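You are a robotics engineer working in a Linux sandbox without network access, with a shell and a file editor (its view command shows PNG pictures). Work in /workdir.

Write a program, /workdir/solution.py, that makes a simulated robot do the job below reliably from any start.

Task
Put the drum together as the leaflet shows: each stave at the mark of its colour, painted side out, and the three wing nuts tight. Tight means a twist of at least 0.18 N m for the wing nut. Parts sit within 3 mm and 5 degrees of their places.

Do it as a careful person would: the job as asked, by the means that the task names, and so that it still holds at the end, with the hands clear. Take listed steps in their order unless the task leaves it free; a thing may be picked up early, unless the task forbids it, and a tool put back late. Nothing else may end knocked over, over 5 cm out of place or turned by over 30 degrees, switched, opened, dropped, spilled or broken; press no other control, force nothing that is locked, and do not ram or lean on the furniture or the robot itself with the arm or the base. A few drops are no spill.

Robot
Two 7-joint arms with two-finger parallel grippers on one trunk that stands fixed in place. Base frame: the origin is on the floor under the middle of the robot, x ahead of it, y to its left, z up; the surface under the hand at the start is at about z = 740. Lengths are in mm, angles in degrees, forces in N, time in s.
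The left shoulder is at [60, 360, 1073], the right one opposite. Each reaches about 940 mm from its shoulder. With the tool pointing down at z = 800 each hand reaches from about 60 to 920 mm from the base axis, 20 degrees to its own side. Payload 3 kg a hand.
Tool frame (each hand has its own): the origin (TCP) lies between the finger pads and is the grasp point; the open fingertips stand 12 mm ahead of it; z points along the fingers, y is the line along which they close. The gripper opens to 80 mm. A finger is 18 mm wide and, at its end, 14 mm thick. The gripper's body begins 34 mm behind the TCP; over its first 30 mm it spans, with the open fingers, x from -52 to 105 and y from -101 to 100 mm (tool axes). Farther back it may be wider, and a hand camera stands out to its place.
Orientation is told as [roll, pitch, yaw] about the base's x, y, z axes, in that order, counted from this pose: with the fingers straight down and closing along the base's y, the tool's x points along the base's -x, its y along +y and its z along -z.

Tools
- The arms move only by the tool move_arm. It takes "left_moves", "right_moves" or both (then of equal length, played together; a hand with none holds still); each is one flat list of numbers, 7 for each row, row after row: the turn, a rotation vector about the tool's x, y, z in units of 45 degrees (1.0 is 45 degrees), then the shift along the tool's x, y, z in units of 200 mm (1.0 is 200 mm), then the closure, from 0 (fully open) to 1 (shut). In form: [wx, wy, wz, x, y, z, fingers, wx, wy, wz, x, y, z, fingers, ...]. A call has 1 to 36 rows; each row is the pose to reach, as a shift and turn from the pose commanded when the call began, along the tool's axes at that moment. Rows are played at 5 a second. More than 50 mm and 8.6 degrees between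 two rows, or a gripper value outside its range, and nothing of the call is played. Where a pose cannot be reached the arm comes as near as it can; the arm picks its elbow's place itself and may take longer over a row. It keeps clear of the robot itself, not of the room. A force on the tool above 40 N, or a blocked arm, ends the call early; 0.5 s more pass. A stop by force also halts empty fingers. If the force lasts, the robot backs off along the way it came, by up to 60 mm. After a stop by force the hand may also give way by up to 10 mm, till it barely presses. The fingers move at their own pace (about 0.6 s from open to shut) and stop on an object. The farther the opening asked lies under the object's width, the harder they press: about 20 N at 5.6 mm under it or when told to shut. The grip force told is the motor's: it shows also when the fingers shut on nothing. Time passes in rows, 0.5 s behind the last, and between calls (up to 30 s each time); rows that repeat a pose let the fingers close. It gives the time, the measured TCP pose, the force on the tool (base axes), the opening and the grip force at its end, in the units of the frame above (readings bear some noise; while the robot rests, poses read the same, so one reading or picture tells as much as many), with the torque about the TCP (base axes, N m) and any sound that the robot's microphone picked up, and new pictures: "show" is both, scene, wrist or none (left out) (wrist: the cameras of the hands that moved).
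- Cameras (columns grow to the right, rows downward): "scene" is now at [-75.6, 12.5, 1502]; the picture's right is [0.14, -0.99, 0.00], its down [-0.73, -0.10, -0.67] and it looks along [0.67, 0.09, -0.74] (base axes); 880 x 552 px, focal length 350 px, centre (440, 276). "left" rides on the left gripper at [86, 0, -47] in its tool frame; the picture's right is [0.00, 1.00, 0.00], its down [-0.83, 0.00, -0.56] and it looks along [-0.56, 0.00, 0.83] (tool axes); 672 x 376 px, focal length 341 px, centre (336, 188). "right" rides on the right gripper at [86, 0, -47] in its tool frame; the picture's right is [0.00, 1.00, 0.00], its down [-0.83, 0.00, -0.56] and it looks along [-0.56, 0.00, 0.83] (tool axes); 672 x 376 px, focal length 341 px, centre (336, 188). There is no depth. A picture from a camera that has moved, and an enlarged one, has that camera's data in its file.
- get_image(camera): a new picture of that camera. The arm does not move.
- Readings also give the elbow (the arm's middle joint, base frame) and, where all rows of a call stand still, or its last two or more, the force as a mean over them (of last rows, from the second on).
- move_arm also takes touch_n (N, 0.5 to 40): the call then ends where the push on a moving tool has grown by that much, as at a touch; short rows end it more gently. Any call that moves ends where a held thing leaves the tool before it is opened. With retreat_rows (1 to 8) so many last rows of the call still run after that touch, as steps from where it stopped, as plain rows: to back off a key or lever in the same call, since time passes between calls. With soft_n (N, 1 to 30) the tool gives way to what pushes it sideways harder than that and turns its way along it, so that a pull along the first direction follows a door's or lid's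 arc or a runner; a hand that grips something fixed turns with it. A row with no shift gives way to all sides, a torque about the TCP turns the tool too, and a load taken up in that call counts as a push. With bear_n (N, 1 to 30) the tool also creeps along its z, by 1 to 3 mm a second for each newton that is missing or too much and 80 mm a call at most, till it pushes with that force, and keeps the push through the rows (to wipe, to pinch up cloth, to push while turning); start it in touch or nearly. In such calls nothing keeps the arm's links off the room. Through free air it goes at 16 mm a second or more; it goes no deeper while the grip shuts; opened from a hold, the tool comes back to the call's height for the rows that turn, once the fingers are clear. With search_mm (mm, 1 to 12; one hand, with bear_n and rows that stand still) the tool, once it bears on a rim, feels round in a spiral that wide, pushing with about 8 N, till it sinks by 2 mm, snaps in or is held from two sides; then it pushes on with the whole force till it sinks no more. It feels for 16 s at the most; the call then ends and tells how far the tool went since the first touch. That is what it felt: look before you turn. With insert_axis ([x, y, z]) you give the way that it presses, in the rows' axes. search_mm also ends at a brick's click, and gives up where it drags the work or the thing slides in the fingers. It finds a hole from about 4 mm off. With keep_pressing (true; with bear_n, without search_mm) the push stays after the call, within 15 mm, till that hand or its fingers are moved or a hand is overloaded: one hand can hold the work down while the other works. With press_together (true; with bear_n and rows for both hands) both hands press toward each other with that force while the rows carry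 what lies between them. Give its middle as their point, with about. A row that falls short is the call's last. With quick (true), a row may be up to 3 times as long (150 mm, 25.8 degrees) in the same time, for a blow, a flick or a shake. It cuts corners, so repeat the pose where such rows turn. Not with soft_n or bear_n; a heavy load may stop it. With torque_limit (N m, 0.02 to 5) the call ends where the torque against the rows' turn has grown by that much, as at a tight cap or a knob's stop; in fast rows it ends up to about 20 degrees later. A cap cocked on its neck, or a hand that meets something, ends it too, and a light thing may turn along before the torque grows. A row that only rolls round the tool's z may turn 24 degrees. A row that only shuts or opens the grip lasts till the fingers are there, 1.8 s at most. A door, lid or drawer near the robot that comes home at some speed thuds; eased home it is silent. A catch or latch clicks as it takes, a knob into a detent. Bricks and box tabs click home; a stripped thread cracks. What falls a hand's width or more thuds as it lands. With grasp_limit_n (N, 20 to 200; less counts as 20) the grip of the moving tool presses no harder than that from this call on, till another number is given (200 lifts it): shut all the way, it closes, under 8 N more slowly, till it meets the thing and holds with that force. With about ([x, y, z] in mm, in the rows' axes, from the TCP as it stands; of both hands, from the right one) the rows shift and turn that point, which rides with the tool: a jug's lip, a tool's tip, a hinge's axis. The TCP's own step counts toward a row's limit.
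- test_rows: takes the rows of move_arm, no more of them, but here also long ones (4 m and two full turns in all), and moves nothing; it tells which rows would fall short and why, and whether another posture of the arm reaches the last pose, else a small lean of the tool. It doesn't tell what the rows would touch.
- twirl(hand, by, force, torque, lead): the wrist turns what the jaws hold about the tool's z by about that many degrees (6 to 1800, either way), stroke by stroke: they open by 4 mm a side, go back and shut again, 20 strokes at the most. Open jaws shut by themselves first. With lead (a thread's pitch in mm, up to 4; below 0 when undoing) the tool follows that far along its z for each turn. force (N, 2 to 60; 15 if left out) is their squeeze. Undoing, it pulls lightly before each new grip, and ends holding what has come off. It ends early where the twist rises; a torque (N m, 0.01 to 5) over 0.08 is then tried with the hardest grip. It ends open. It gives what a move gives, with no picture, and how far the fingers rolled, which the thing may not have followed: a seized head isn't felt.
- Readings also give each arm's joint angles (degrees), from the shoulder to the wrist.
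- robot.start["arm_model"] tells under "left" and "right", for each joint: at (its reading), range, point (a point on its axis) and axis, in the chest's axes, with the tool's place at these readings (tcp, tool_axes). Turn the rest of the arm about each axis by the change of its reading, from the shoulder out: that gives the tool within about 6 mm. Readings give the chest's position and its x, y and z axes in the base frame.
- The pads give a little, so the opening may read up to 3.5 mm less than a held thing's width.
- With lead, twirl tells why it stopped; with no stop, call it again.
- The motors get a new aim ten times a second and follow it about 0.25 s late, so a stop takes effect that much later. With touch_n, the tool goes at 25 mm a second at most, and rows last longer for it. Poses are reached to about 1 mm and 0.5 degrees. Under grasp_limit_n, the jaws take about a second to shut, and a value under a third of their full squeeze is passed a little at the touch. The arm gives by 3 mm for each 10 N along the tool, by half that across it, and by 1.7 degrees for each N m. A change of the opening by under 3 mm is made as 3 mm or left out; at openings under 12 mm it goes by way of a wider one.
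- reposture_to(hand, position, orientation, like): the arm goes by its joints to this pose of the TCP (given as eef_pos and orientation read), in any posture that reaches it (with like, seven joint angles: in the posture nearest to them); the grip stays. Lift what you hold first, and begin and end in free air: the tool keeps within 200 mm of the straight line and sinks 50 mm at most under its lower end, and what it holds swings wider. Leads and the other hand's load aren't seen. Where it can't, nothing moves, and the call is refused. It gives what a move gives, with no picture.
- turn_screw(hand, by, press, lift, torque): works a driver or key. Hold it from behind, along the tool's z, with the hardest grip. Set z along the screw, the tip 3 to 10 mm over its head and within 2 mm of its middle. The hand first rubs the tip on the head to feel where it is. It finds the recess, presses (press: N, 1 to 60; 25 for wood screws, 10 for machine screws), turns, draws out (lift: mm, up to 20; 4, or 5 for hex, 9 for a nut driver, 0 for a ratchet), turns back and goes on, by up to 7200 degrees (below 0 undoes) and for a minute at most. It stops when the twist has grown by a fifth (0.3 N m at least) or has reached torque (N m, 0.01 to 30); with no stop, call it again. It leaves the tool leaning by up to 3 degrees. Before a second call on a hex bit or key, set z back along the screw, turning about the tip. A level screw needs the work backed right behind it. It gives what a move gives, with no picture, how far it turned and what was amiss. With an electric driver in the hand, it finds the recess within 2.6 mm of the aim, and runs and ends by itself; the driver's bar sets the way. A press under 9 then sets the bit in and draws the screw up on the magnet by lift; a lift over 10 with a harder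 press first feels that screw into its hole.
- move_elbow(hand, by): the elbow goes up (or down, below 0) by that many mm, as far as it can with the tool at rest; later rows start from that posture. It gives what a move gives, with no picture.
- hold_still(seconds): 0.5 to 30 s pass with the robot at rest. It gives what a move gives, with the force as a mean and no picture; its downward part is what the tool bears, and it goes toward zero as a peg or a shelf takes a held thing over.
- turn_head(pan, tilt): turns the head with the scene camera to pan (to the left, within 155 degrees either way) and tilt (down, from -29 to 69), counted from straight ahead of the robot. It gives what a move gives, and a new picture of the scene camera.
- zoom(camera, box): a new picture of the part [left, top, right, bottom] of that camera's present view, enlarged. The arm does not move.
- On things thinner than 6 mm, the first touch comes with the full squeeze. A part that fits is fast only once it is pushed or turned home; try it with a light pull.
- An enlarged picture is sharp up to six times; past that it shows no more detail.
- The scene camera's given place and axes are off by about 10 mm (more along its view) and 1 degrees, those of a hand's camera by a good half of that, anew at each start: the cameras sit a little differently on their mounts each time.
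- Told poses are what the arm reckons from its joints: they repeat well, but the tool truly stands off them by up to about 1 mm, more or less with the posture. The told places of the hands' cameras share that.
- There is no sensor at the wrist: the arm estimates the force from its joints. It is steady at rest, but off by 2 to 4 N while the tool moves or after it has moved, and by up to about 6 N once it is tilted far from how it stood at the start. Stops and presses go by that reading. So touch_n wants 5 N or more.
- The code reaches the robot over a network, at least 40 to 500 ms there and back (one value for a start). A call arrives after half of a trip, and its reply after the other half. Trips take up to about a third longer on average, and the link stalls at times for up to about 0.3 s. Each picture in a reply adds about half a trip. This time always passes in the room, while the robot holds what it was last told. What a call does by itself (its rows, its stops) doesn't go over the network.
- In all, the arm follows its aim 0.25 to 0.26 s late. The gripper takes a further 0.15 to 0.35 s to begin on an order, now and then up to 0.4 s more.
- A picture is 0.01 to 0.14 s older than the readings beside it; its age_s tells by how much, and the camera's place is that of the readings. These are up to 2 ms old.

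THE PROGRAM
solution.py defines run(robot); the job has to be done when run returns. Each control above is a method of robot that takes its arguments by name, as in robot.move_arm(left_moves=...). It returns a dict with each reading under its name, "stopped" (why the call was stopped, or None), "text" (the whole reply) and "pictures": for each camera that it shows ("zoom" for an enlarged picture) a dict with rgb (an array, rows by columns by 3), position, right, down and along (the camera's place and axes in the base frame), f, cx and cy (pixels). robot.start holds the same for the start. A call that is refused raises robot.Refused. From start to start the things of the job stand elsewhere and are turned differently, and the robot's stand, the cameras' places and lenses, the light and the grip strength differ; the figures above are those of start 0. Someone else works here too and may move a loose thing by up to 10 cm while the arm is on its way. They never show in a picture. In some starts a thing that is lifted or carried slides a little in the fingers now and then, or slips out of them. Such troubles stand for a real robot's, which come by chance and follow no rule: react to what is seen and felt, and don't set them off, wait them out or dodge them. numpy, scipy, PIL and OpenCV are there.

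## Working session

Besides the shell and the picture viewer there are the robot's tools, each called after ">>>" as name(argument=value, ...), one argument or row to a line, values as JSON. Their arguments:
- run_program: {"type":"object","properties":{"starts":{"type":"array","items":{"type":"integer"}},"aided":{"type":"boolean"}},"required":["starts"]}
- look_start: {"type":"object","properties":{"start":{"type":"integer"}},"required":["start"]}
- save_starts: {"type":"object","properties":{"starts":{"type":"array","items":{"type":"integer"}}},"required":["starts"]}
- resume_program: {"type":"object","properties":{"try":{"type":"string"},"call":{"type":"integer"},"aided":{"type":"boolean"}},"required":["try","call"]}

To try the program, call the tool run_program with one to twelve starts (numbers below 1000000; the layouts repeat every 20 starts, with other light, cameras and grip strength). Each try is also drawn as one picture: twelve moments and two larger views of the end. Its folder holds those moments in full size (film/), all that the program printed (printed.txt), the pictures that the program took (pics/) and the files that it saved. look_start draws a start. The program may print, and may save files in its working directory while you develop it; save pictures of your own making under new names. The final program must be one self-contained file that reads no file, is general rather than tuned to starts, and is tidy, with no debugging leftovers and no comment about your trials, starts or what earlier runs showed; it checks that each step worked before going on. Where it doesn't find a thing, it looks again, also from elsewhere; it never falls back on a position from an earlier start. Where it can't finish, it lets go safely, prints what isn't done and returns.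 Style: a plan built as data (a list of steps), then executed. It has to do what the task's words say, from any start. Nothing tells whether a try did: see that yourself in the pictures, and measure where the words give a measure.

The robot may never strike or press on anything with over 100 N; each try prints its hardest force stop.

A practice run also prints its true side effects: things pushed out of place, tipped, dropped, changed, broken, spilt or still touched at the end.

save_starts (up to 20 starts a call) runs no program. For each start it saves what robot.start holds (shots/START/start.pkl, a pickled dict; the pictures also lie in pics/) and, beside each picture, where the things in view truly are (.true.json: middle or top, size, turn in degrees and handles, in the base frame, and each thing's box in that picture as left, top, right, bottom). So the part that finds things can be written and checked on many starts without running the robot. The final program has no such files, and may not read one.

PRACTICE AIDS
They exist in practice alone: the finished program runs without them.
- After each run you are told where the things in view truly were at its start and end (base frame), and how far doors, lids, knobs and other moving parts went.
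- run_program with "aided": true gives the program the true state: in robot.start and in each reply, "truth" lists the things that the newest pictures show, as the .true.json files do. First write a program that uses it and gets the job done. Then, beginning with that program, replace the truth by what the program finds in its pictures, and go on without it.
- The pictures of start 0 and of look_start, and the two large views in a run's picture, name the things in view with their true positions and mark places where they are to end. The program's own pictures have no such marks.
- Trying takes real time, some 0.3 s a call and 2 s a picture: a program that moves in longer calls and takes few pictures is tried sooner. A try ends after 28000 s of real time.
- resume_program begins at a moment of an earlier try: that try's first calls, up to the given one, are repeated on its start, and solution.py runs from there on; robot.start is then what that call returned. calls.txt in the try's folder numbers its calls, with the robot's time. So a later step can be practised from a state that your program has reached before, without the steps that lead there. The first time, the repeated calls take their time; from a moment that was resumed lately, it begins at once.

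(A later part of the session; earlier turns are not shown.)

```bash
cd /workdir && cat src/h_work.py; cat rp.py ed.py lg.py dv.py
```

```text
# ---------------------------------------------------------------- the work

SNUG, TIGHT = 0.45, 0.36
NUT_SEAT, NUT_START = 191.0, 196.0
ANY_WAY = span(180, 15)[1:]


class Step:
    """One line of the plan: an action of the worker's, and for a part its seat, a pose in the base's frame.

    entry is how far above the seat the part first meets what takes it, above how far it is held to be
    aimed, and short how far it may be let go. turns are the turns about its axis that leave it
    the same, and lean is how far the tool may lean meanwhile.
    """

    def __init__(self, action, kind, seat=None, entry=0.0, above=50.0, short=0.0, turns=(0,), lean=20.0, colour=None):
        self.action, self.kind, self.colour = action, kind, colour
        self.seat, self.entry, self.above, self.short, self.turns, self.lean = seat, entry, above, short, turns, lean
        self.part, self.done = None, False

    @property
    def name(self):
        return f"{self.colour} {self.kind}" if self.colour else self.kind


def make_plan(marks):
    """The leaflet's steps, in its order. marks are the colours at the base's nine slots."""
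    slots = [spin(Z, 20 + 40 * k - 90) @ shift(0, SLOT_RADIUS + 0.15, BASE_HEIGHT + STAVE_LENGTH) for k in range(9)]
    rods = [polar(ROD_RADIUS, 120 * k) for k in range(3)]
    return [
        *(Step("place", "stave", slot, entry=TENON, above=154, lean=42, colour=colour)
          for colour in ("red", "white", "blue") for slot, mark in zip(slots, marks) if mark == colour),
        Step("place", "ring", shift(z=140), entry=6.4, above=34, turns=ANY_WAY),
        Step("place", "head", shift(z=154), entry=7, above=34, turns=ANY_WAY),
        Step("place", "hoop", shift(z=163), entry=24, above=50, short=6, turns=(0, 120, 240)),
        *(Step("place", "buffer", pose(rod + 179 * Z), entry=21, above=46, turns=ANY_WAY, lean=28) for rod in rods),
        *(Step("place", "nut", pose(rod + NUT_START * Z), entry=4, above=30, turns=ANY_WAY, lean=3) for rod in rods),
        Step("tighten", "nuts"),
    ]


class Worker:
    def __init__(self, robot):
        self.rig = Rig(robot)
        self.bench = Bench(self.rig)
        self.planner = Planner(self.rig, self.bench)
        self.router = Router(self.planner)
        self.plan = []

    # ---- looking

    def prepare(self):
        """Finds the base, sets the three cameras right on it, finds the parts and makes the plan."""
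        rig, bench = self.rig, self.bench
        for hand in HANDS:
            start = rig.tool(hand)
            rig.move(hand, raised(start, max(1100 - start[2, 3], 0)), self.planner.parking(hand), step=45)
        wide, overview = rig.look_wide(), bench.overview()
        if find_base(overview, bench.base) < SHOWS["base"]:
            raise Trouble("the base is not in sight")
        seen_base = bench.base.pose
        bench.base.pose = level(raised(seen_base, TABLE - seen_base[2, 3]))
        for hand in "right", "left":
            self.planner.call_up(hand)
            target, views = at(bench.base.pose) + BASE_HEIGHT * Z, []
            for yaw, aside, opening in (-45, -90, 80), (-20, 110, 30), (45, 90, 55), (20, -110, 15):
                axes = downward(heading(target - rig.arms[hand].points[0]) + yaw)
                rig.move(hand, pose(target - axes @ apply(CAMERA, [aside, 0, 345]), axes), opening=opening)
                views.append(rig.look(hand))
            bench.calibrate(hand, views)
        bench.take_stock(wide, overview, seen_base)
        self.plan = make_plan(bench.marks)

    def look_round(self, spot):
        """Pictures of a spot from two sides, by the nearer hand."""
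        rig, views = self.rig, []
        hand = min(HANDS, key=lambda h: norm(rig.arms[h].points[0] - spot))
        self.planner.call_up(hand)
        for yaw in -65, 65:
            axes = downward(heading(spot - rig.arms[hand].points[0]) + yaw)
            tool = pose(spot - axes @ apply(CAMERA, (self.bench.floor + 350 - spot[2]) * Z), axes)
            self.planner.travel(hand, self.planner.drawn_in(rig.arms[hand], tool), 80)
            views.append(rig.look(hand))
        return views

    def survey(self):
        """Looks at all things anew, and seeks those that are not where they were."""
        bench = self.bench
        for hand in HANDS:
            self.planner.park(hand)
        view = bench.overview()
        bench.track_base(view)
        for spot in [middle_of(p) for p in bench.parts if not p.known][:1]:
            spot[2] = bench.floor + 30
            self.look_round(spot)
            self.look_round(at(bench.base.pose) + 30 * Z)
        raise SystemExit

    def sight(self, hand, part):
        """Measures the base and the held part in one pair of pictures."""
        rig, bench = self.rig, self.bench
        load = apply(rig.where(part), part.shape.cloud)
        close, scene = rig.look(hand), rig.look_at(np.concatenate([bench.drum_outline(), load]))
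        bench.track_base(scene, close)
        bench.track_held([close, scene], part)

    # ---- taking and leaving

    def pick(self, move):
        """Takes the part. Tells whether it was where the move was planned for."""
        rig, bench, planner = self.rig, self.bench, self.planner
        hand, part, planned = move.hand, move.part, move.part.pose
        planner.call_up(hand)
        planner.travel(hand, backed(planned @ move.grasp.tool, 38), move.grasp.opening)
        if not bench.relocate(rig.look(hand), part) or displacement(part, planned) > 7:
            return False
        grasp = min(planner.grasps(part), key=lambda g: np.abs((g.tool - move.grasp.tool)[:3] * [30, 30, 30, 1]).sum())
        tool = part.pose @ grasp.tool
        rig.move(hand, backed(tool, 26))
        if rig.feel_way(hand, tool, 4) > 2.5:
            rig.move(hand, backed(tool, 38))
            raise Trouble(f"something is in the way of the fingers at the {part.name}")
        if grasp.flush:
            rig.feel_way(hand, raised(tool, -4), 1, 5)
        if abs(rig.set_fingers(hand, 0) - grasp.width) > 3:
            rig.set_fingers(hand, grasp.opening)
            rig.move(hand, backed(tool, 38))
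            raise Trouble(f"the fingers missed the {part.name}")
        self.take(hand, part, grasp)
        rig.move(hand, raised(rig.tool(hand), 24), step=6)
        return True

    def take(self, hand, part, grasp):
        self.rig.take(hand, part)
        part.pose = shift(y=-(part.pose @ grasp.tool)[1, 3]) @ part.pose

    def let_go(self, hand, opening):
        self.rig.release(hand)
        self.rig.set_fingers(hand, opening)
        self.rig.move(hand, backed(self.rig.tool(hand), 38), step=12)

    def put_down(self, hand, part, goal, opening):
        rig = self.rig
        self.planner.travel(hand, raised(goal @ inv(part.pose), 25))
        self.bench.track_held([rig.look(hand)], part)
        rig.feel_way(hand, raised(goal @ inv(part.pose), 7), 4)
        rig.feel_way(hand, raised(goal @ inv(part.pose), -3), 1, 5)
        rig.move(hand, raised(rig.tool(hand), 1))
        self.let_go(hand, opening)
        part.pose = self.router.settled(part, goal)

    def hand_over(self, giver, part, grasp):
        rig, bench, taker = self.rig, self.bench, other(giver)
        self.planner.travel(giver, self.router.meeting(giver, inv(part.pose)) @ inv(part.pose))
        bench.track_held([rig.look(giver)], part)
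        rig.move(taker, backed(rig.where(part) @ grasp.tool, 150), backed(rig.where(part) @ grasp.tool, 38), opening=grasp.opening)
        bench.track_held([rig.look(taker)], part)
        tool = rig.where(part) @ grasp.tool
        if rig.feel_way(taker, tool, 4) > 3 or abs(rig.set_fingers(taker, 0) - grasp.width) > 3:
            rig.set_fingers(taker, grasp.opening)
            rig.move(taker, backed(tool, 150))
            raise Trouble(f"the {taker} hand missed the {part.name}")
        rig.release(giver)
        self.take(taker, part, grasp)
        rig.set_fingers(giver, 66)
        rig.move(giver, backed(rig.tool(giver), 120), step=15)
        self.planner.park(giver)

    # ---- the steps

    def insert(self, hand, part, step, seat):
        """Brings the held part over its seat and lowers it in, trying round about where it meets an edge."""
        rig, bench = self.rig, self.bench
        outward = seat[:3, 1] * 6 if step.kind == "stave" else np.zeros(3)

        def aim(rise, aside=np.zeros(3)):
            return raised(bench.base.pose @ pose(aside) @ seat @ inv(part.pose), rise)

        self.planner.travel(hand, aim(step.above, outward))
        self.sight(hand, part)
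        rig.move(hand, aim(step.above - 8, outward))
        points = part.shape.cloud[abs(part.shape.cloud[:, 2] - part.shape.cloud[:, 2].min()) < 1]
        for nudge in [(0, 0), (0, 0), *polar(0.9, [0, 180, 90, 270])[:, :2], *polar(1.7, span(180, 45)[1:])[:, :2]]:
            if rig.feel_way(hand, aim(step.entry + 9, outward), 5) > 4:
                raise Trouble(f"the {part.name} met something on its way down")
            self.sight(hand, part)
            aside = seat[:3, :2] @ nudge
            rig.settle(hand, aim(step.entry + 3, aside), apply(part.pose, points))
            rig.feel_way(hand, raised(rig.tool(hand), -7), 1)
            proud = (rig.tool(hand) - aim(0))[2, 3]
            if proud < step.entry - 2:
                rig.feel_way(hand, raised(rig.tool(hand), -proud - 4), 2, 9)
                proud = (rig.tool(hand) - aim(0))[2, 3]
            if proud < min(step.short + 3, step.entry - 2):
                return
            rig.move(hand, raised(rig.tool(hand), step.entry + 8 - proud), step=6)
        raise Trouble(f"the {part.name} does not go in")

    def place(self, step):
        """Brings a part for the step one move nearer to its seat."""
        rig, bench = self.rig, self.bench
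        loose = [p for p in bench.parts if p.name == step.name and p.known and not p.placed]
        if not loose:
            raise Trouble(f"the {step.name} is not to be found")
        move = self.router.first_move(step, loose)
        hand, part, grasp, seat = move.hand, move.part, move.grasp, inv(bench.base.pose) @ move.goal
        if not self.pick(move):
            return
        if not move.seats:
            return self.put_down(hand, part, move.goal, grasp.opening)
        if move.second:
            self.hand_over(hand, part, move.second)
            hand, grasp = other(hand), move.second
        self.insert(hand, part, step, seat)
        if step.kind == "nut":
            self.start_nut(hand, part)
        else:
            self.let_go(hand, grasp.width + 10)
            part.pose = bench.base.pose @ seat
        step.part, part.placed = part, True
        self.check_seat(hand, part)
        step.done = True

    def check_seat(self, hand, part):
        close = self.rig.look(hand)
        if part.kind == "nut" or not self.bench.seated([close], part):
            self.bench.track_base(self.rig.look_at(self.bench.drum_outline()), close)
            if not self.bench.seated([close], part):
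                raise Trouble(f"the {part.name} does not sit right")

    def start_nut(self, hand, nut):
        """Turns the nut, which sits on the rod's tip, onto the thread and down till it nearly meets the buffer."""
        rig = self.rig
        rig.roll(hand, 250, 12, bear_n=5)
        rig.release(hand).placed = True
        nut.pose = level(nut.pose)
        rig.set_fingers(hand, WINGS_OPEN)
        left = 360 * (nut.pose[2, 3] - self.bench.floor - NUT_SEAT - 0.7) / PITCH
        for _ in range(3):
            left -= self.wind(hand, nut, left, 12, SNUG)[0]
        rig.move(hand, backed(rig.tool(hand), 38), step=12)

    def wind(self, hand, nut, by, each, torque):
        """Turns the nut between the open fingers, stroke by stroke. Returns the turn and whether the torque ended it."""
        rig, arm = self.rig, self.rig.arms[hand]
        turned, stopped = 0, False
        while turned < by - 15 and not stopped:
            if arm.wrist(rig.tool(hand)) < -30:
                rig.roll(hand, -180, 20)
            rig.move(hand, pose(at(nut.pose) + WING_HEIGHT * Z, downward(arm.split(rig.tool(hand))[1])))
            if abs(rig.set_fingers(hand, 0) - WING_SPAN) > 3:
                rig.set_fingers(hand, WINGS_OPEN)
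                raise Trouble("the fingers missed the nut's wings")
            stroke, stopped = rig.roll(hand, min(by - turned, 150 + arm.wrist(rig.tool(hand)), 180), each, torque_limit=torque)
            nut.pose = raised(nut.pose, -PITCH * stroke / 360) @ spin(Z, -stroke)
            turned += stroke
            rig.set_fingers(hand, WINGS_OPEN)
            nut.pose = pose((at(rig.tool(hand)) - at(nut.pose)) * [0.35, 0.35, 0]) @ nut.pose
        return turned, stopped

    def reach_nut(self, nut):
        """Brings the open fingers of the handier hand round the wings of a nut on its rod. Returns that hand."""
        rig, planner = self.rig, self.planner
        tools = [level(nut.pose) @ spin(Z, a) @ pose(WING_HEIGHT * Z, FINGERS_DOWN) for a in (0, 180)]
        _, hand, tool = min(((planner.strain(hand, tool, WINGS_OPEN, nut) + planner.parked(hand), hand, tool)
                             for hand in HANDS for tool in tools if rig.arms[hand].wrist(tool) > -30), key=lambda w: w[0])
        grasp = inv(nut.pose) @ tool
        planner.call_up(hand)
        planner.travel(hand, backed(tool, 38), WINGS_OPEN)
        self.check_seat(hand, nut)
        if rig.feel_way(hand, nut.pose @ grasp, 4) > 3:
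            raise Trouble("something is in the way of the fingers at a nut")
        return hand

    def tighten(self, step):
        """Goes round the nuts, half a turn at a time so that the hoop stays level, till none gives any more."""
        firm = 0
        for nut in [s.part for s in self.plan if s.kind == "nut"] * 10:
            hand = self.reach_nut(nut)
            turned, stopped = self.wind(hand, nut, 180, 3, TIGHT)
            self.rig.move(hand, backed(self.rig.tool(hand), 38), step=12)
            firm = firm + 1 if stopped and turned < 10 else 0
            if firm == 3:
                step.done = True
                return
        raise Trouble("the nuts do not get tight")

    def do(self, step):
        for _ in range(8):
            getattr(self, step.action)(step)
            if step.done:
                return
        raise Trouble(f"the {step.name} does not get to its place")

    def carry_out(self):
        for _ in range(12):
            try:
                for step in self.plan:
                    if not step.done:
                        self.do(step)
                for hand in HANDS:
                    self.planner.park(hand)
                return
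            except Trouble as trouble:
                print(trouble)
                self.survey()


def run(robot):
    worker = Worker(robot)
    worker.prepare()
    worker.carry_out()
"""offline replay: from rp import *; R=Replay(run); w=R.worker(step) ..."""
OFFLINE=True; STOP=99; STATE=''; PATCH=''
exec(open('/workdir/dv.py').read())
exec(open('/workdir/hooks.py').read())
import zlib
class End(Exception): pass
class Replay:
    class Refused(Exception): pass
    def __init__(s,run):
        s.run=run if run.startswith('/') else '/workdir/runs/'+run; s.calls=[]
        with open(s.run+'/calls.pkl','rb') as f:
            s._start=pickle.load(f)
            while True:
                try: s.calls.append(pickle.load(f))
                except Exception: break
        s.files=sorted(glob.glob(s.run+'/pics/*.png')); s.crc={}; s.n=0; s.i=0
        c=s.run+'/crc.pkl'
        if os.path.exists(c): s.crc=pickle.load(open(c,'rb'))
        else:
            for f in s.files: s.crc[zlib.crc32(np.ascontiguousarray(np.array(Image.open(f).convert('RGB'))).tobytes())]=f
            pickle.dump(s.crc,open(c,'wb'))
        s.start=s.fill(s._start); s.n=s._start.get('first',0); s.calls=[('none',{},s._start)]*s.n+s.calls
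    def fill(s,o):
        if isinstance(o,dict): return {k:((np.array(Image.open(s.crc[v[1]]).convert('RGB')) if v[1] in s.crc else np.zeros((552,880,3),np.uint8)) if k=='rgb' else s.fill(v)) for k,v in o.items()}
        return o
    def __getattr__(s,name):
        if name.startswith('_'): raise AttributeError(name)
        def call(**k):
            if s.n>=len(s.calls): raise End('no more calls')
            nm,kk,r=s.calls[s.n]
            if nm!=name: raise End(f'call {s.n+1} differs: {nm} vs {name}')
            s.n+=1
            if isinstance(r,str): raise s.Refused(r)
            return s.fill(r)
        return call
    def states(s): return sorted(os.path.basename(f) for f in glob.glob(s.run+'/state_*.bin'))
    def worker(s,name):
        f=sorted(glob.glob(s.run+f'/state_{name}*.bin'))[0]; w=_undump(open(f,'rb').read(),s); s.n=int(f[-8:-4]); _replan(w); w.rig.reading=s.reading(s.n); return w
    def reading(s,n):
        while n>0 and (isinstance(s.calls[n-1][2],str) or 'left_eef_pos' not in s.calls[n-1][2]): n-=1
        return s.calls[n-1][2] if n else s.start
    def view(s,w,n):
        """the picture of call n, with the worker's mounts"""
        nm,k,r=s.calls[n-1]; w.rig.reading=s.reading(n); r=s.fill(r); cam=list(r['pictures'])[0]
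        return w.rig.view(r['pictures'][cam],'scene' if cam=='zoom' else cam)
    def mosaic(s,w,n):
        """the overview whose first tile is call n"""
        tiles=[]; m=n
        while m<=len(s.calls) and s.calls[m-1][0]=='zoom' and abs(np.diff(s.calls[m-1][1]['box'][::2])[0]-220)<1e-6: tiles.append(s.calls[m-1]); m+=1
        ys=sorted({t[1]['box'][1] for t in tiles}); rows=[[s.fill(t[2])['pictures']['zoom'] for t in tiles if t[1]['box'][1]==y] for y in ys]
        w.rig.reading=s.reading(n)
        return w.rig.view(dict(rows[0][0],rgb=np.vstack([np.hstack([t['rgb'] for t in r]) for r in rows])),'scene')
    def list(s,a=0,b=9999):
        print(' '.join(f"{i+1}:{c[1].get('camera','')[:1].upper() if c[0]=='get_image' else 'Z'}" for i,c in enumerate(s.calls) if c[0] in('zoom','get_image') and a<=i+1<=b))
def sub(f,a,b,c=1):
    f=f if '.' in f else [x for x in __import__('glob').glob('/workdir/src/*.py') if x.split('/')[-1].startswith(f)][0]
    s=open(f).read(); assert a in s,(f,a); assert c==0 or s.count(a)==1,('many',a); open(f,'w').write(s.replace(a,b))
"""lg.py run from_step [to_step] [-q: no moves] [width]"""
import sys,re
a=[x for x in sys.argv[1:] if x[0]!='-']; run=a[0]; lo=int(a[1]) if len(a)>1 else -1; hi=int(a[2]) if len(a)>2 else 99; W=int(a[3]) if len(a)>3 else 200
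cur=-1
for l in open(f'/workdir/runs/{run}/log.txt'):
    m=re.match(r'== step (\d+)',l)
    if m: cur=int(m.group(1))
    if lo<=cur<=hi:
        if l.startswith('  #'):
            if '-q' in sys.argv: continue
            l=re.sub(r"'(left|right)_mean force: \[[^\]]*\]',? ?",'',l).replace('[]','')
            l=re.sub(r"stopped in row (\d+) \(\w+ hand\): the force on the tool changed by as much as was asked[^\"']*",r'TOUCH@\1',l)
            l=l.replace("'touch_n': ",'T').replace(', ',' ')
            if '-m' not in sys.argv: l=re.sub(r' M \[[^\]]*\]','',l)
        l=re.sub(r'\s+',' ',l).replace('[ ','[').replace(' ]',']')
        print(l.strip()[:W])
import json, glob, time, pickle, sys, os
from PIL import Image
for _f in sorted(glob.glob('/workdir/src/*.py')): exec(compile(open(_f).read(),_f,'exec'))
import dev
from dev import load, save, mosaic_of
np.set_printoptions(precision=2,suppress=True,linewidth=170)
def overlay(v,bodies,others=(),s=2,crop=True,col=(0,255,0),pad=25,maxw=1000,fingers=False):
    pts=[]
    for b in list(bodies)+(v.fingers if fingers else []):
        e=v.showing(b,list(others)+list(bodies)); pts.append(v.project(apply(v.carrier(b)@b.pose,e[:,0])))
    pts=np.concatenate(pts); lo=np.zeros(2,int); hi=v.size
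    if crop and len(pts): lo=np.maximum(pts.min(0)-pad,0).astype(int); hi=np.minimum(pts.max(0)+pad,v.size).astype(int)
    s=maxw/max(hi[0]-lo[0],(hi[1]-lo[1])*1.2)
    im=cv2.resize(v.rgb[lo[1]:hi[1],lo[0]:hi[0]],None,fx=s,fy=s,interpolation=cv2.INTER_CUBIC)
    im=(255*(im/255.)**.75).astype(np.uint8)
    for u in pts: cv2.circle(im,tuple(np.round(((u-lo)*s-.5)*16).astype(int).tolist()),18,col,-1,cv2.LINE_AA,4)
    return im
def mount(e):
    m=Mount(); m.pose=pose(e[:3],turn(e[3:6])); return m
def six(T): return np.r_[at(T),turn_of(T)]
NOM=pose([86,0,-47.2],np.column_stack([[0,1,0],[-.8274,0,-.5616],[-.5616,0,.8274]]))
def hview(f,m,w=None):
    c=load(f); v=View(c,m); h='left' if 'left' in f else 'right'
    return View(c,m,{h:v.told@inv(NOM)},{h:w} if w is not None else None)
def tune(make,P,data,refit=None,reaches=(2,1.5,1,.7,.7,.7)):
    """data: list of (view, body, others); make(**P)->shape"""
    keys=list(P)
    for reach in reaches:
        sh=make(**P)
        for v,b,o in data: b.shape=sh
        if refit: refit()
        D=[]
        for k in keys:
            s2=make(**{**P,k:P[k]+1e-4}); D.append((s2.edges[:,0]-sh.edges[:,0])/1e-4)
        D=np.stack(D,1); idx={tuple(e[:2].ravel().round(6)):i for i,e in enumerate(sh.edges)}
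        A=[];B=[];W=[]
        for v,b,o in data:
            e=v.showing(b,o)
            if not len(e): continue
            ii=[idx[tuple(x[:2].ravel().round(6))] for x in e]
            px,ac,off,w,wd=edge_candidates(v,b,e,reach)
            F=v.carrier(b)@b.pose
            J=np.stack([((v.project(apply(F,e[:,0]+1e-3*D[ii,k]))-px)*ac).sum(1)/1e-3 for k in range(len(keys))],1)
            sh_=w*np.exp(-.5*(off/(wd[:,None]*.45))**2); sh_/=sh_.sum(1,keepdims=True)+.15
            A.append(J); W.append(sh_.sum(1)); B.append((sh_*off).sum(1))
        A=np.concatenate(A);W=np.concatenate(W);B=np.concatenate(B)
        N=A.T@(A*W[:,None])+np.eye(len(keys))*.5
        d=np.linalg.solve(N,A.T@B)
        for k,x in zip(keys,d): P[k]+=x
    print({k:round(float(x),2) for k,x in P.items()}); print('last',d.round(2))
    return P
RUNS=sorted(glob.glob('/workdir/runs/015_start*')+glob.glob('/workdir/runs/016_start*'),key=lambda r:int(r.split('start')[1]))
def truths(s):
    T={}
    for f in glob.glob(f'/workdir/shots/{s%20}/pics/*.true.json'):
        for t in json.load(open(f))['things']: T[(t['name'],tuple(t['centre']))]=t
    return list(T.values())
```

```bash
cd /workdir && cat t7.py && python lg.py 029_start1 18 18 230 -m | head -40; ls runs/029_start1 runs/028_start1 | head -40
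```

```text
from rp import *
import rp,io
rows=[]
for run in sys.argv[1:]:
    R=Replay(run); w=R.worker('99'); b=w.bench; n0=R.n
    z=[i+1 for i,c in enumerate(R.calls) if c[0]=='zoom' and i+1>n0]; g=[i+1 for i,c in enumerate(R.calls) if c[0]=='get_image' and i+1>n0]
    p=[x for x in b.parts if not x.known][0]; print(p.name,six(p.pose))
    views=[R.mosaic(w,z[0])]+[R.view(w,k) for k in g[:2]]
    t=time.time()
    for v in views: v.discount(b.bodies,b.bodies)
    print('disc',time.time()-t); area=middle_of(p)[:2]+[[-220],[220]]
    L=straight_edges(views,b.floor,area,b.furniture[1:]); print(len(L),time.time()-t)
    p.known=True; F=find_stave(views,p,b.floor,b.bodies,area); print(time.time()-t)
    for q,f in F[:6]: print('  ',round(q,2),middle_of(p,f),f[:3,2],f[:3,1])
    p.pose=F[0][1]; print(stave_paint(views,p,b.bodies))
    ims=[overlay(v,[p],b.bodies,maxw=400,pad=40) for v in views]
    rows.append(np.hstack([np.pad(i[:340,:400],((0,340-min(340,i.shape[0])),(0,400-min(400,i.shape[1])),(0,0))) for i in ims]))
Image.fromarray(np.vstack(rows)).save('v/a.png')
== step 18 nuts call 685 t 1203.6
# 686 r 14 t 1207.8 [684.5 50.6 987.9] [-0.2 0.2 86.0] F [1.2 0.8 0.0] M [-0.03 0.17 -0.09] w 54.0 0.1
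track_base [582.59 53.35 740.01 -0. -0.02 -2.53] sup [0.72, 0.66] scene off [-0.47 0.96 -0.1 0.02 -0.01 0.1] (0.4s)
spot nut 0.72 at [681.24 49.49 931.48] moved [-0.96 1.39 -0.28] [-0.07 -0.12 0.73] (0.1s)
# 689 r 10 {T7.0} t 1211.1 [681.0 49.2 951.1] [0.4 -0.2 86.0] F [0.0 -0.6 -0.6] M [0.16 -0.07 0.0] w 54.0 0.0
# 690 r 2 t 1212.1 [680.9 50.1 951.2] [-0.2 0.2 86.0] F [0.4 -1.0 0.8] M [0.23 -0.12 -0.1] w 54.0 0.0
# 691 r 2 t 1214.0 [681.0 50.0 951.1] [-0.2 0.2 86.0] F [0.6 -1.4 0.8] M [0.25 -0.11 -0.09] w 39.0 42.4
# 692 r 36 {'torque_limit': 0.36} t 1222.9 [681.9 49.0 950.9] [-0.2 -0.2 -21.1] F [3.2 -2.1 0.0] M [0.19 0.06 -0.15] w 39.0 42.6
# 693 r 2 t 1224.1 [681.5 49.8 950.9] [-0.2 -0.2 -21.1] F [0.4 -0.3 -1.2] M [0.08 -0.11 0.09] w 54.0 0.0
# 694 r 9 t 1226.5 [681.5 50.0 950.1] [0.1 0.4 159.3] F [0.6 0.3 1.0] M [0.07 0.1 0.05] w 54.0 0.1
# 695 r 2 t 1227.4 [680.5 49.4 951.1] [-0.1 -0.3 159.0] F [0.5 -0.4 0.5] M [0.21 -0.04 0.03] w 54.0 0.0
# 696 r 2 t 1229.3 [680.5 49.4 951.0] [-0.1 -0.4 159.0] F [-2.9 -2.0 1.0] M [0.22 -0.02 0.05] w 39.0 42.8
# 697 r 25 {'torque_limit': 0.36} t 1234.9 [681.0 49.8 950.8] [0.0 -0.1 85.7] F [0.0 0.1 -0.4] M [-0.02 0.08 -0.02] w 39.0 42.8
# 698 r 2 t 1236.7 [681.0 49.8 950.8] [0.0 -0.1 85.8] F [0.1 0.0 -0.4] M [-0.02 0.08 -0.02] w 54.0 0.0
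wind right (180, 3, 0.36) (180.40020645960266, False) [681.21 49.67 931.26 0. 0. 85.33] (0.1s)
# 699 r 5 t 1238.2 [680.5 49.2 988.9] [0.0 -0.2 85.8] F [1.6 -0.8 -0.5] M [0.26 0.1 0.04] w 54.0 0.1
# 700 r 10 t 1240.9 [538.1 142.7 989.3] [0.2 0.1 134.4] F [1.1 0.0 0.2] M [0.18 0.04 -0.02] w 54.0 0.1
track_base [583.19 52.37 740.04 -0. 0. -2.67] sup [0.72, 0.0] scene off [-0.1 0.06 0.11 0.01 -0.01 0.] (0.3s)
spot nut 0.7 at [536.04 141.73 931.44] moved [-2.56 -0.96 -0.45] [-0.08 -0.31 0.99] (0.1s)
# 703 r 10 {T7.0} t 1244.1 [536.0 142.3 950.5] [0.2 0.1 135.4] F [1.0 0.1 0.9] M [0.03 0.1 -0.03] w 54.0 0.1
# 704 r 2 t 1245.1 [535.9 141.4 950.7] [-0.2 -0.3 135.4] F [0.0 -0.1 1.1] M [0.22 0.06 -0.01] w 54.0 0.1
# 705 r 2 t 1247.0 [535.9 141.4 950.8] [-0.2 -0.3 135.4] F [-0.2 0.0 1.1] M [0.16 0.06 -0.01] w 39.0 43.1
# 706 r 36 {'torque_limit': 0.36} t 1255.1 [536.3 141.3 950.4] [0.0 -0.1 27.2] F [2.4 -1.0 0.3] M [0.16 0.21 -0.08] w 39.0 43.0
# 707 r 2 t 1256.5 [536.3 141.3 950.4] [0.0 -0.1 27.3] F [1.9 -0.8 0.1] M [0.16 0.19 -0.05] w 54.0 0.1
# 708 r 9 t 1258.9 [535.5 141.3 950.5] [-0.2 -0.1 -152.1] F [1.5 0.7 -0.7] M [-0.06 0.22 -0.17] w 54.0 0.1
# 709 r 2 t 1259.8 [536.4 142.4 950.3] [-0.1 0.3 -152.5] F [-0.3 0.1 -0.1] M [-0.08 0.02 -0.15] w 54.0 0.0
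# 710 r 2 t 1261.7 [536.9 141.9 950.2] [-0.1 0.3 -152.5] F [-1.1 0.0 0.1] M [0.0 -0.11 0.08] w 39.0 42.9
# 711 r 24 {'torque_limit': 0.36} t 1267.1 [536.8 140.6 949.9] [0.0 0.0 135.6] F [0.2 -3.1 -0.5] M [0.04 -0.05 0.0] w 39.0 43.3
# 712 r 2 t 1268.4 [536.5 142.1 950.0] [-0.1 0.0 135.6] F [0.3 -0.5 -0.2] M [0.09 0.03 0.03] w 54.0 0.0
wind right (180, 3, 0.36) (180.0994186519675, False) [536.26 141.76 931.4 -0. -0. 135.16] (0.0s)
# 713 r 5 t 1270.0 [536.6 142.0 988.9] [-0.1 0.0 135.6] F [-0.5 0.7 -0.9] M [0.06 -0.11 -0.09] w 54.0 0.1
# 714 r 9 t 1272.5 [526.6 -30.2 987.6] [-0.2 0.1 -178.3] F [1.2 0.8 0.5] M [-0.02 0.01 -0.08] w 54.0 0.1
track_base [582.85 53.22 740.04 -0.01 -0. -2.69] sup [0.72, 0.21] scene off [-0.11 0.75 -0.06 0.04 -0.01 -0.04] (0.4s)
spot nut 0.73 at [528.48 -29.97 931.54] moved [2.02 -0.93 -0.17] [0.15 -0.13 1.22] (0.1s)
# 717 r 10 {T7.0} t 1275.8 [528.6 -30.1 951.0] [0.4 0.0 -176.9] F [0.8 -0.5 0.6] M [0.0 0.04 -0.12] w 54.0 0.2
# 718 r 2 t 1276.8 [528.5 -29.9 951.2] [-0.2 0.0 -176.9] F [-0.7 0.2 0.5] M [-0.02 -0.14 -0.06] w 54.0 0.1
# 719 r 2 t 1278.7 [528.5 -29.9 951.1] [-0.1 0.0 -176.9] F [-0.5 0.0 0.7] M [0.0 -0.16 -0.11] w 39.0 43.2
# 720 r 36 {'torque_limit': 0.36} t 1290.0 [528.6 -29.8 950.8] [-0.1 -0.3 75.2] F [0.5 -0.1 1.4] M [0.08 -0.06 -0.02] w 39.0 42.5
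# 721 r 2 t 1291.4 [528.7 -29.8 950.7] [0.4 -0.1 75.2] F [0.9 0.3 1.3] M [0.05 0.06 0.04] w 54.0 0.1
# 722 r 2 t 1292.4 [528.6 -29.7 950.8] [-0.1 -0.3 75.3] F [0.6 -0.3 0.8] M [0.08 0.04 -0.05] w 54.0 0.1
runs/028_start1:
calls.pkl
calls.txt
film
film.png
log.txt
pics
printed.txt
solution.py
state_15_0430.bin
state_16_0499.bin
state_17_0585.bin

runs/029_start1:
calls.pkl
calls.txt
film
film.png
log.txt
pics
printed.txt
solution.py
state_18_0685.binTraceback (most recent call last):
  File "/workdir/lg.py", line 16, in <module>
    print(l.strip()[:W])
    ~~~~~^^^^^^^^^^^^^^^
BrokenPipeError: [Errno 32] Broken pipe
```

```bash
cd /workdir && for r in runs/0*/log.txt; do if grep -q "slipped" $r; then echo $r; grep -B4 -m1 "slipped" $r | cut -c1-230; fi; done 2>/dev/null | head -60; grep -l "left the tool" runs/*/printed.txt runs/*/calls.txt 2>/dev/null | head -30
```

```text
runs/021_start0/log.txt
  # 117 l 7 {'touch_n': 7.0} t 210.5 [756.7, 255.3, 876.3] [0.1, 0.0, -87.9] F [1.3, 1.1, 0.7] M [-0.19, 0.05, 0.36] w 26.5 0.1 
  # 118 l 2  t 212.0 [756.7, 255.4, 876.4] [0.1, 0.0, -87.9] F [1.3, 1.1, 0.8] M [-0.18, 0.08, 0.35] w 10.5 20.3 ['left_mean force: [1.31, 1.07, 0.75]', 'right_mean force: [-1.05, 0.73, 0.29]']
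  # 119 l 5  t 213.7 [756.6, 255.4, 900.7] [0.1, 0.0, -87.9] F [0.8, 0.9, -0.5] M [-0.16, -0.01, -0.09] w 10.5 19.7 
  # 120 l 19  t 216.6 [673.7, 117.7, 1035.7] [0.2, 0.2, -69.5] F [0.1, 1.6, 0.7] M [-0.15, -0.02, 0.12] w 0.0 14.3 ['heard: thud', 'stopped in row 11 (left hand): the held thing left the tool; the commanded pose is now the measure
!! TROUBLE the white stave slipped from the fingers
runs/031_start0/log.txt
  # 163 l 7 {'touch_n': 7.0} t 292.3 [801.3, 336.2, 875.8] [0.2, -0.3, 91.8] F [0.2, 0.8, 0.4] M [-0.14, -0.1, 0.27] w 26.5 0.1 
  # 164 l 2  t 293.7 [801.4, 336.2, 876.1] [0.1, -0.3, 91.8] F [0.4, 0.9, 0.4] M [-0.16, -0.11, 0.27] w 10.5 19.9 ['left_mean force: [0.35, 0.89, 0.46]', 'right_mean force: [-0.75, 1.24, 1.26]']
  # 165 l 5  t 295.4 [801.1, 335.7, 900.0] [0.1, -0.3, 91.8] F [1.4, 1.3, -0.1] M [-0.03, 0.1, 0.14] w 10.5 20.0 
  # 166 l 26  t 299.7 [751.5, 170.9, 1076.1] [0.4, 0.2, -2.4] F [1.3, 1.3, -0.3] M [-0.21, 0.26, -0.01] w 0.0 14.0 ['heard: thud', 'stopped in row 19 (left hand): the held thing left the tool; the commanded pose is now the measure
!! TROUBLE the white stave slipped from the fingers
runs/031_start10/log.txt
  # 27 l 2  t 71.5 [716.9, 454.7, 902.2] [0.2, 12.1, 74.7] F [0.5, -2.6, 1.5] M [0.24, 0.05, -0.18] w 25.9 0.0 
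  # 28 l 7 {'touch_n': 7.0} t 73.6 [715.9, 449.4, 875.1] [-0.2, 12.0, 74.6] F [2.4, 1.1, 0.7] M [-0.23, 0.3, -0.14] w 25.9 0.1 
  # 29 l 2  t 75.1 [715.8, 449.8, 875.4] [-0.1, 11.6, 74.6] F [1.9, -0.1, 1.0] M [-0.12, 0.16, -0.27] w 10.5 21.2 ['left_mean force: [2.01, 0.33, 0.78]', 'right_mean force: [0.81, -1.84, -0.44]']
  # 30 l 5  t 76.7 [716.3, 449.9, 899.8] [-0.1, 11.7, 74.6] F [-1.7, -1.1, -0.3] M [0.06, -0.11, -0.26] w 0.0 17.0 ['stopped in row 5 (left hand): the held thing left the tool; the commanded pose is now the measured one']
!! TROUBLE the red stave slipped from the fingers
runs/031_start7/log.txt
  # 49 l 7 {'touch_n': 7.0} t 117.9 [751.8, 200.0, 874.9] [-0.1, 11.7, -84.2] F [2.1, -1.5, -0.4] M [0.24, 0.28, -0.1] w 26.2 0.1 
  # 50 l 2  t 119.6 [751.9, 199.9, 873.8] [-0.1, 11.7, -83.8] F [0.5, -0.7, -1.7] M [0.21, 0.12, -0.09] w 10.4 31.8 ['left_mean force: [0.83, -0.84, -1.58]', 'right_mean force: [-0.31, -0.33, -0.6]']
  # 51 l 5  t 121.5 [751.4, 200.0, 898.4] [-0.2, 11.7, -83.7] F [-0.3, -3.0, -2.0] M [0.42, 0.01, -0.12] w 9.1 30.9 
  # 52 l 17  t 124.7 [620.8, 74.7, 1034.3] [0.3, 12.1, -86.5] F [1.1, -1.5, -0.9] M [0.28, 0.2, -0.15] w 0.0 22.9 ['heard: thud', 'stopped in row 12 (left hand): the held thing left the tool; the commanded pose is now the measured
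!! TROUBLE the red stave slipped from the fingers
runs/011_start0/printed.txt
runs/014_start0/printed.txt
runs/015_start2/printed.txt
runs/016_start10/printed.txt
runs/016_start7/printed.txt
runs/016_start9/printed.txt
```

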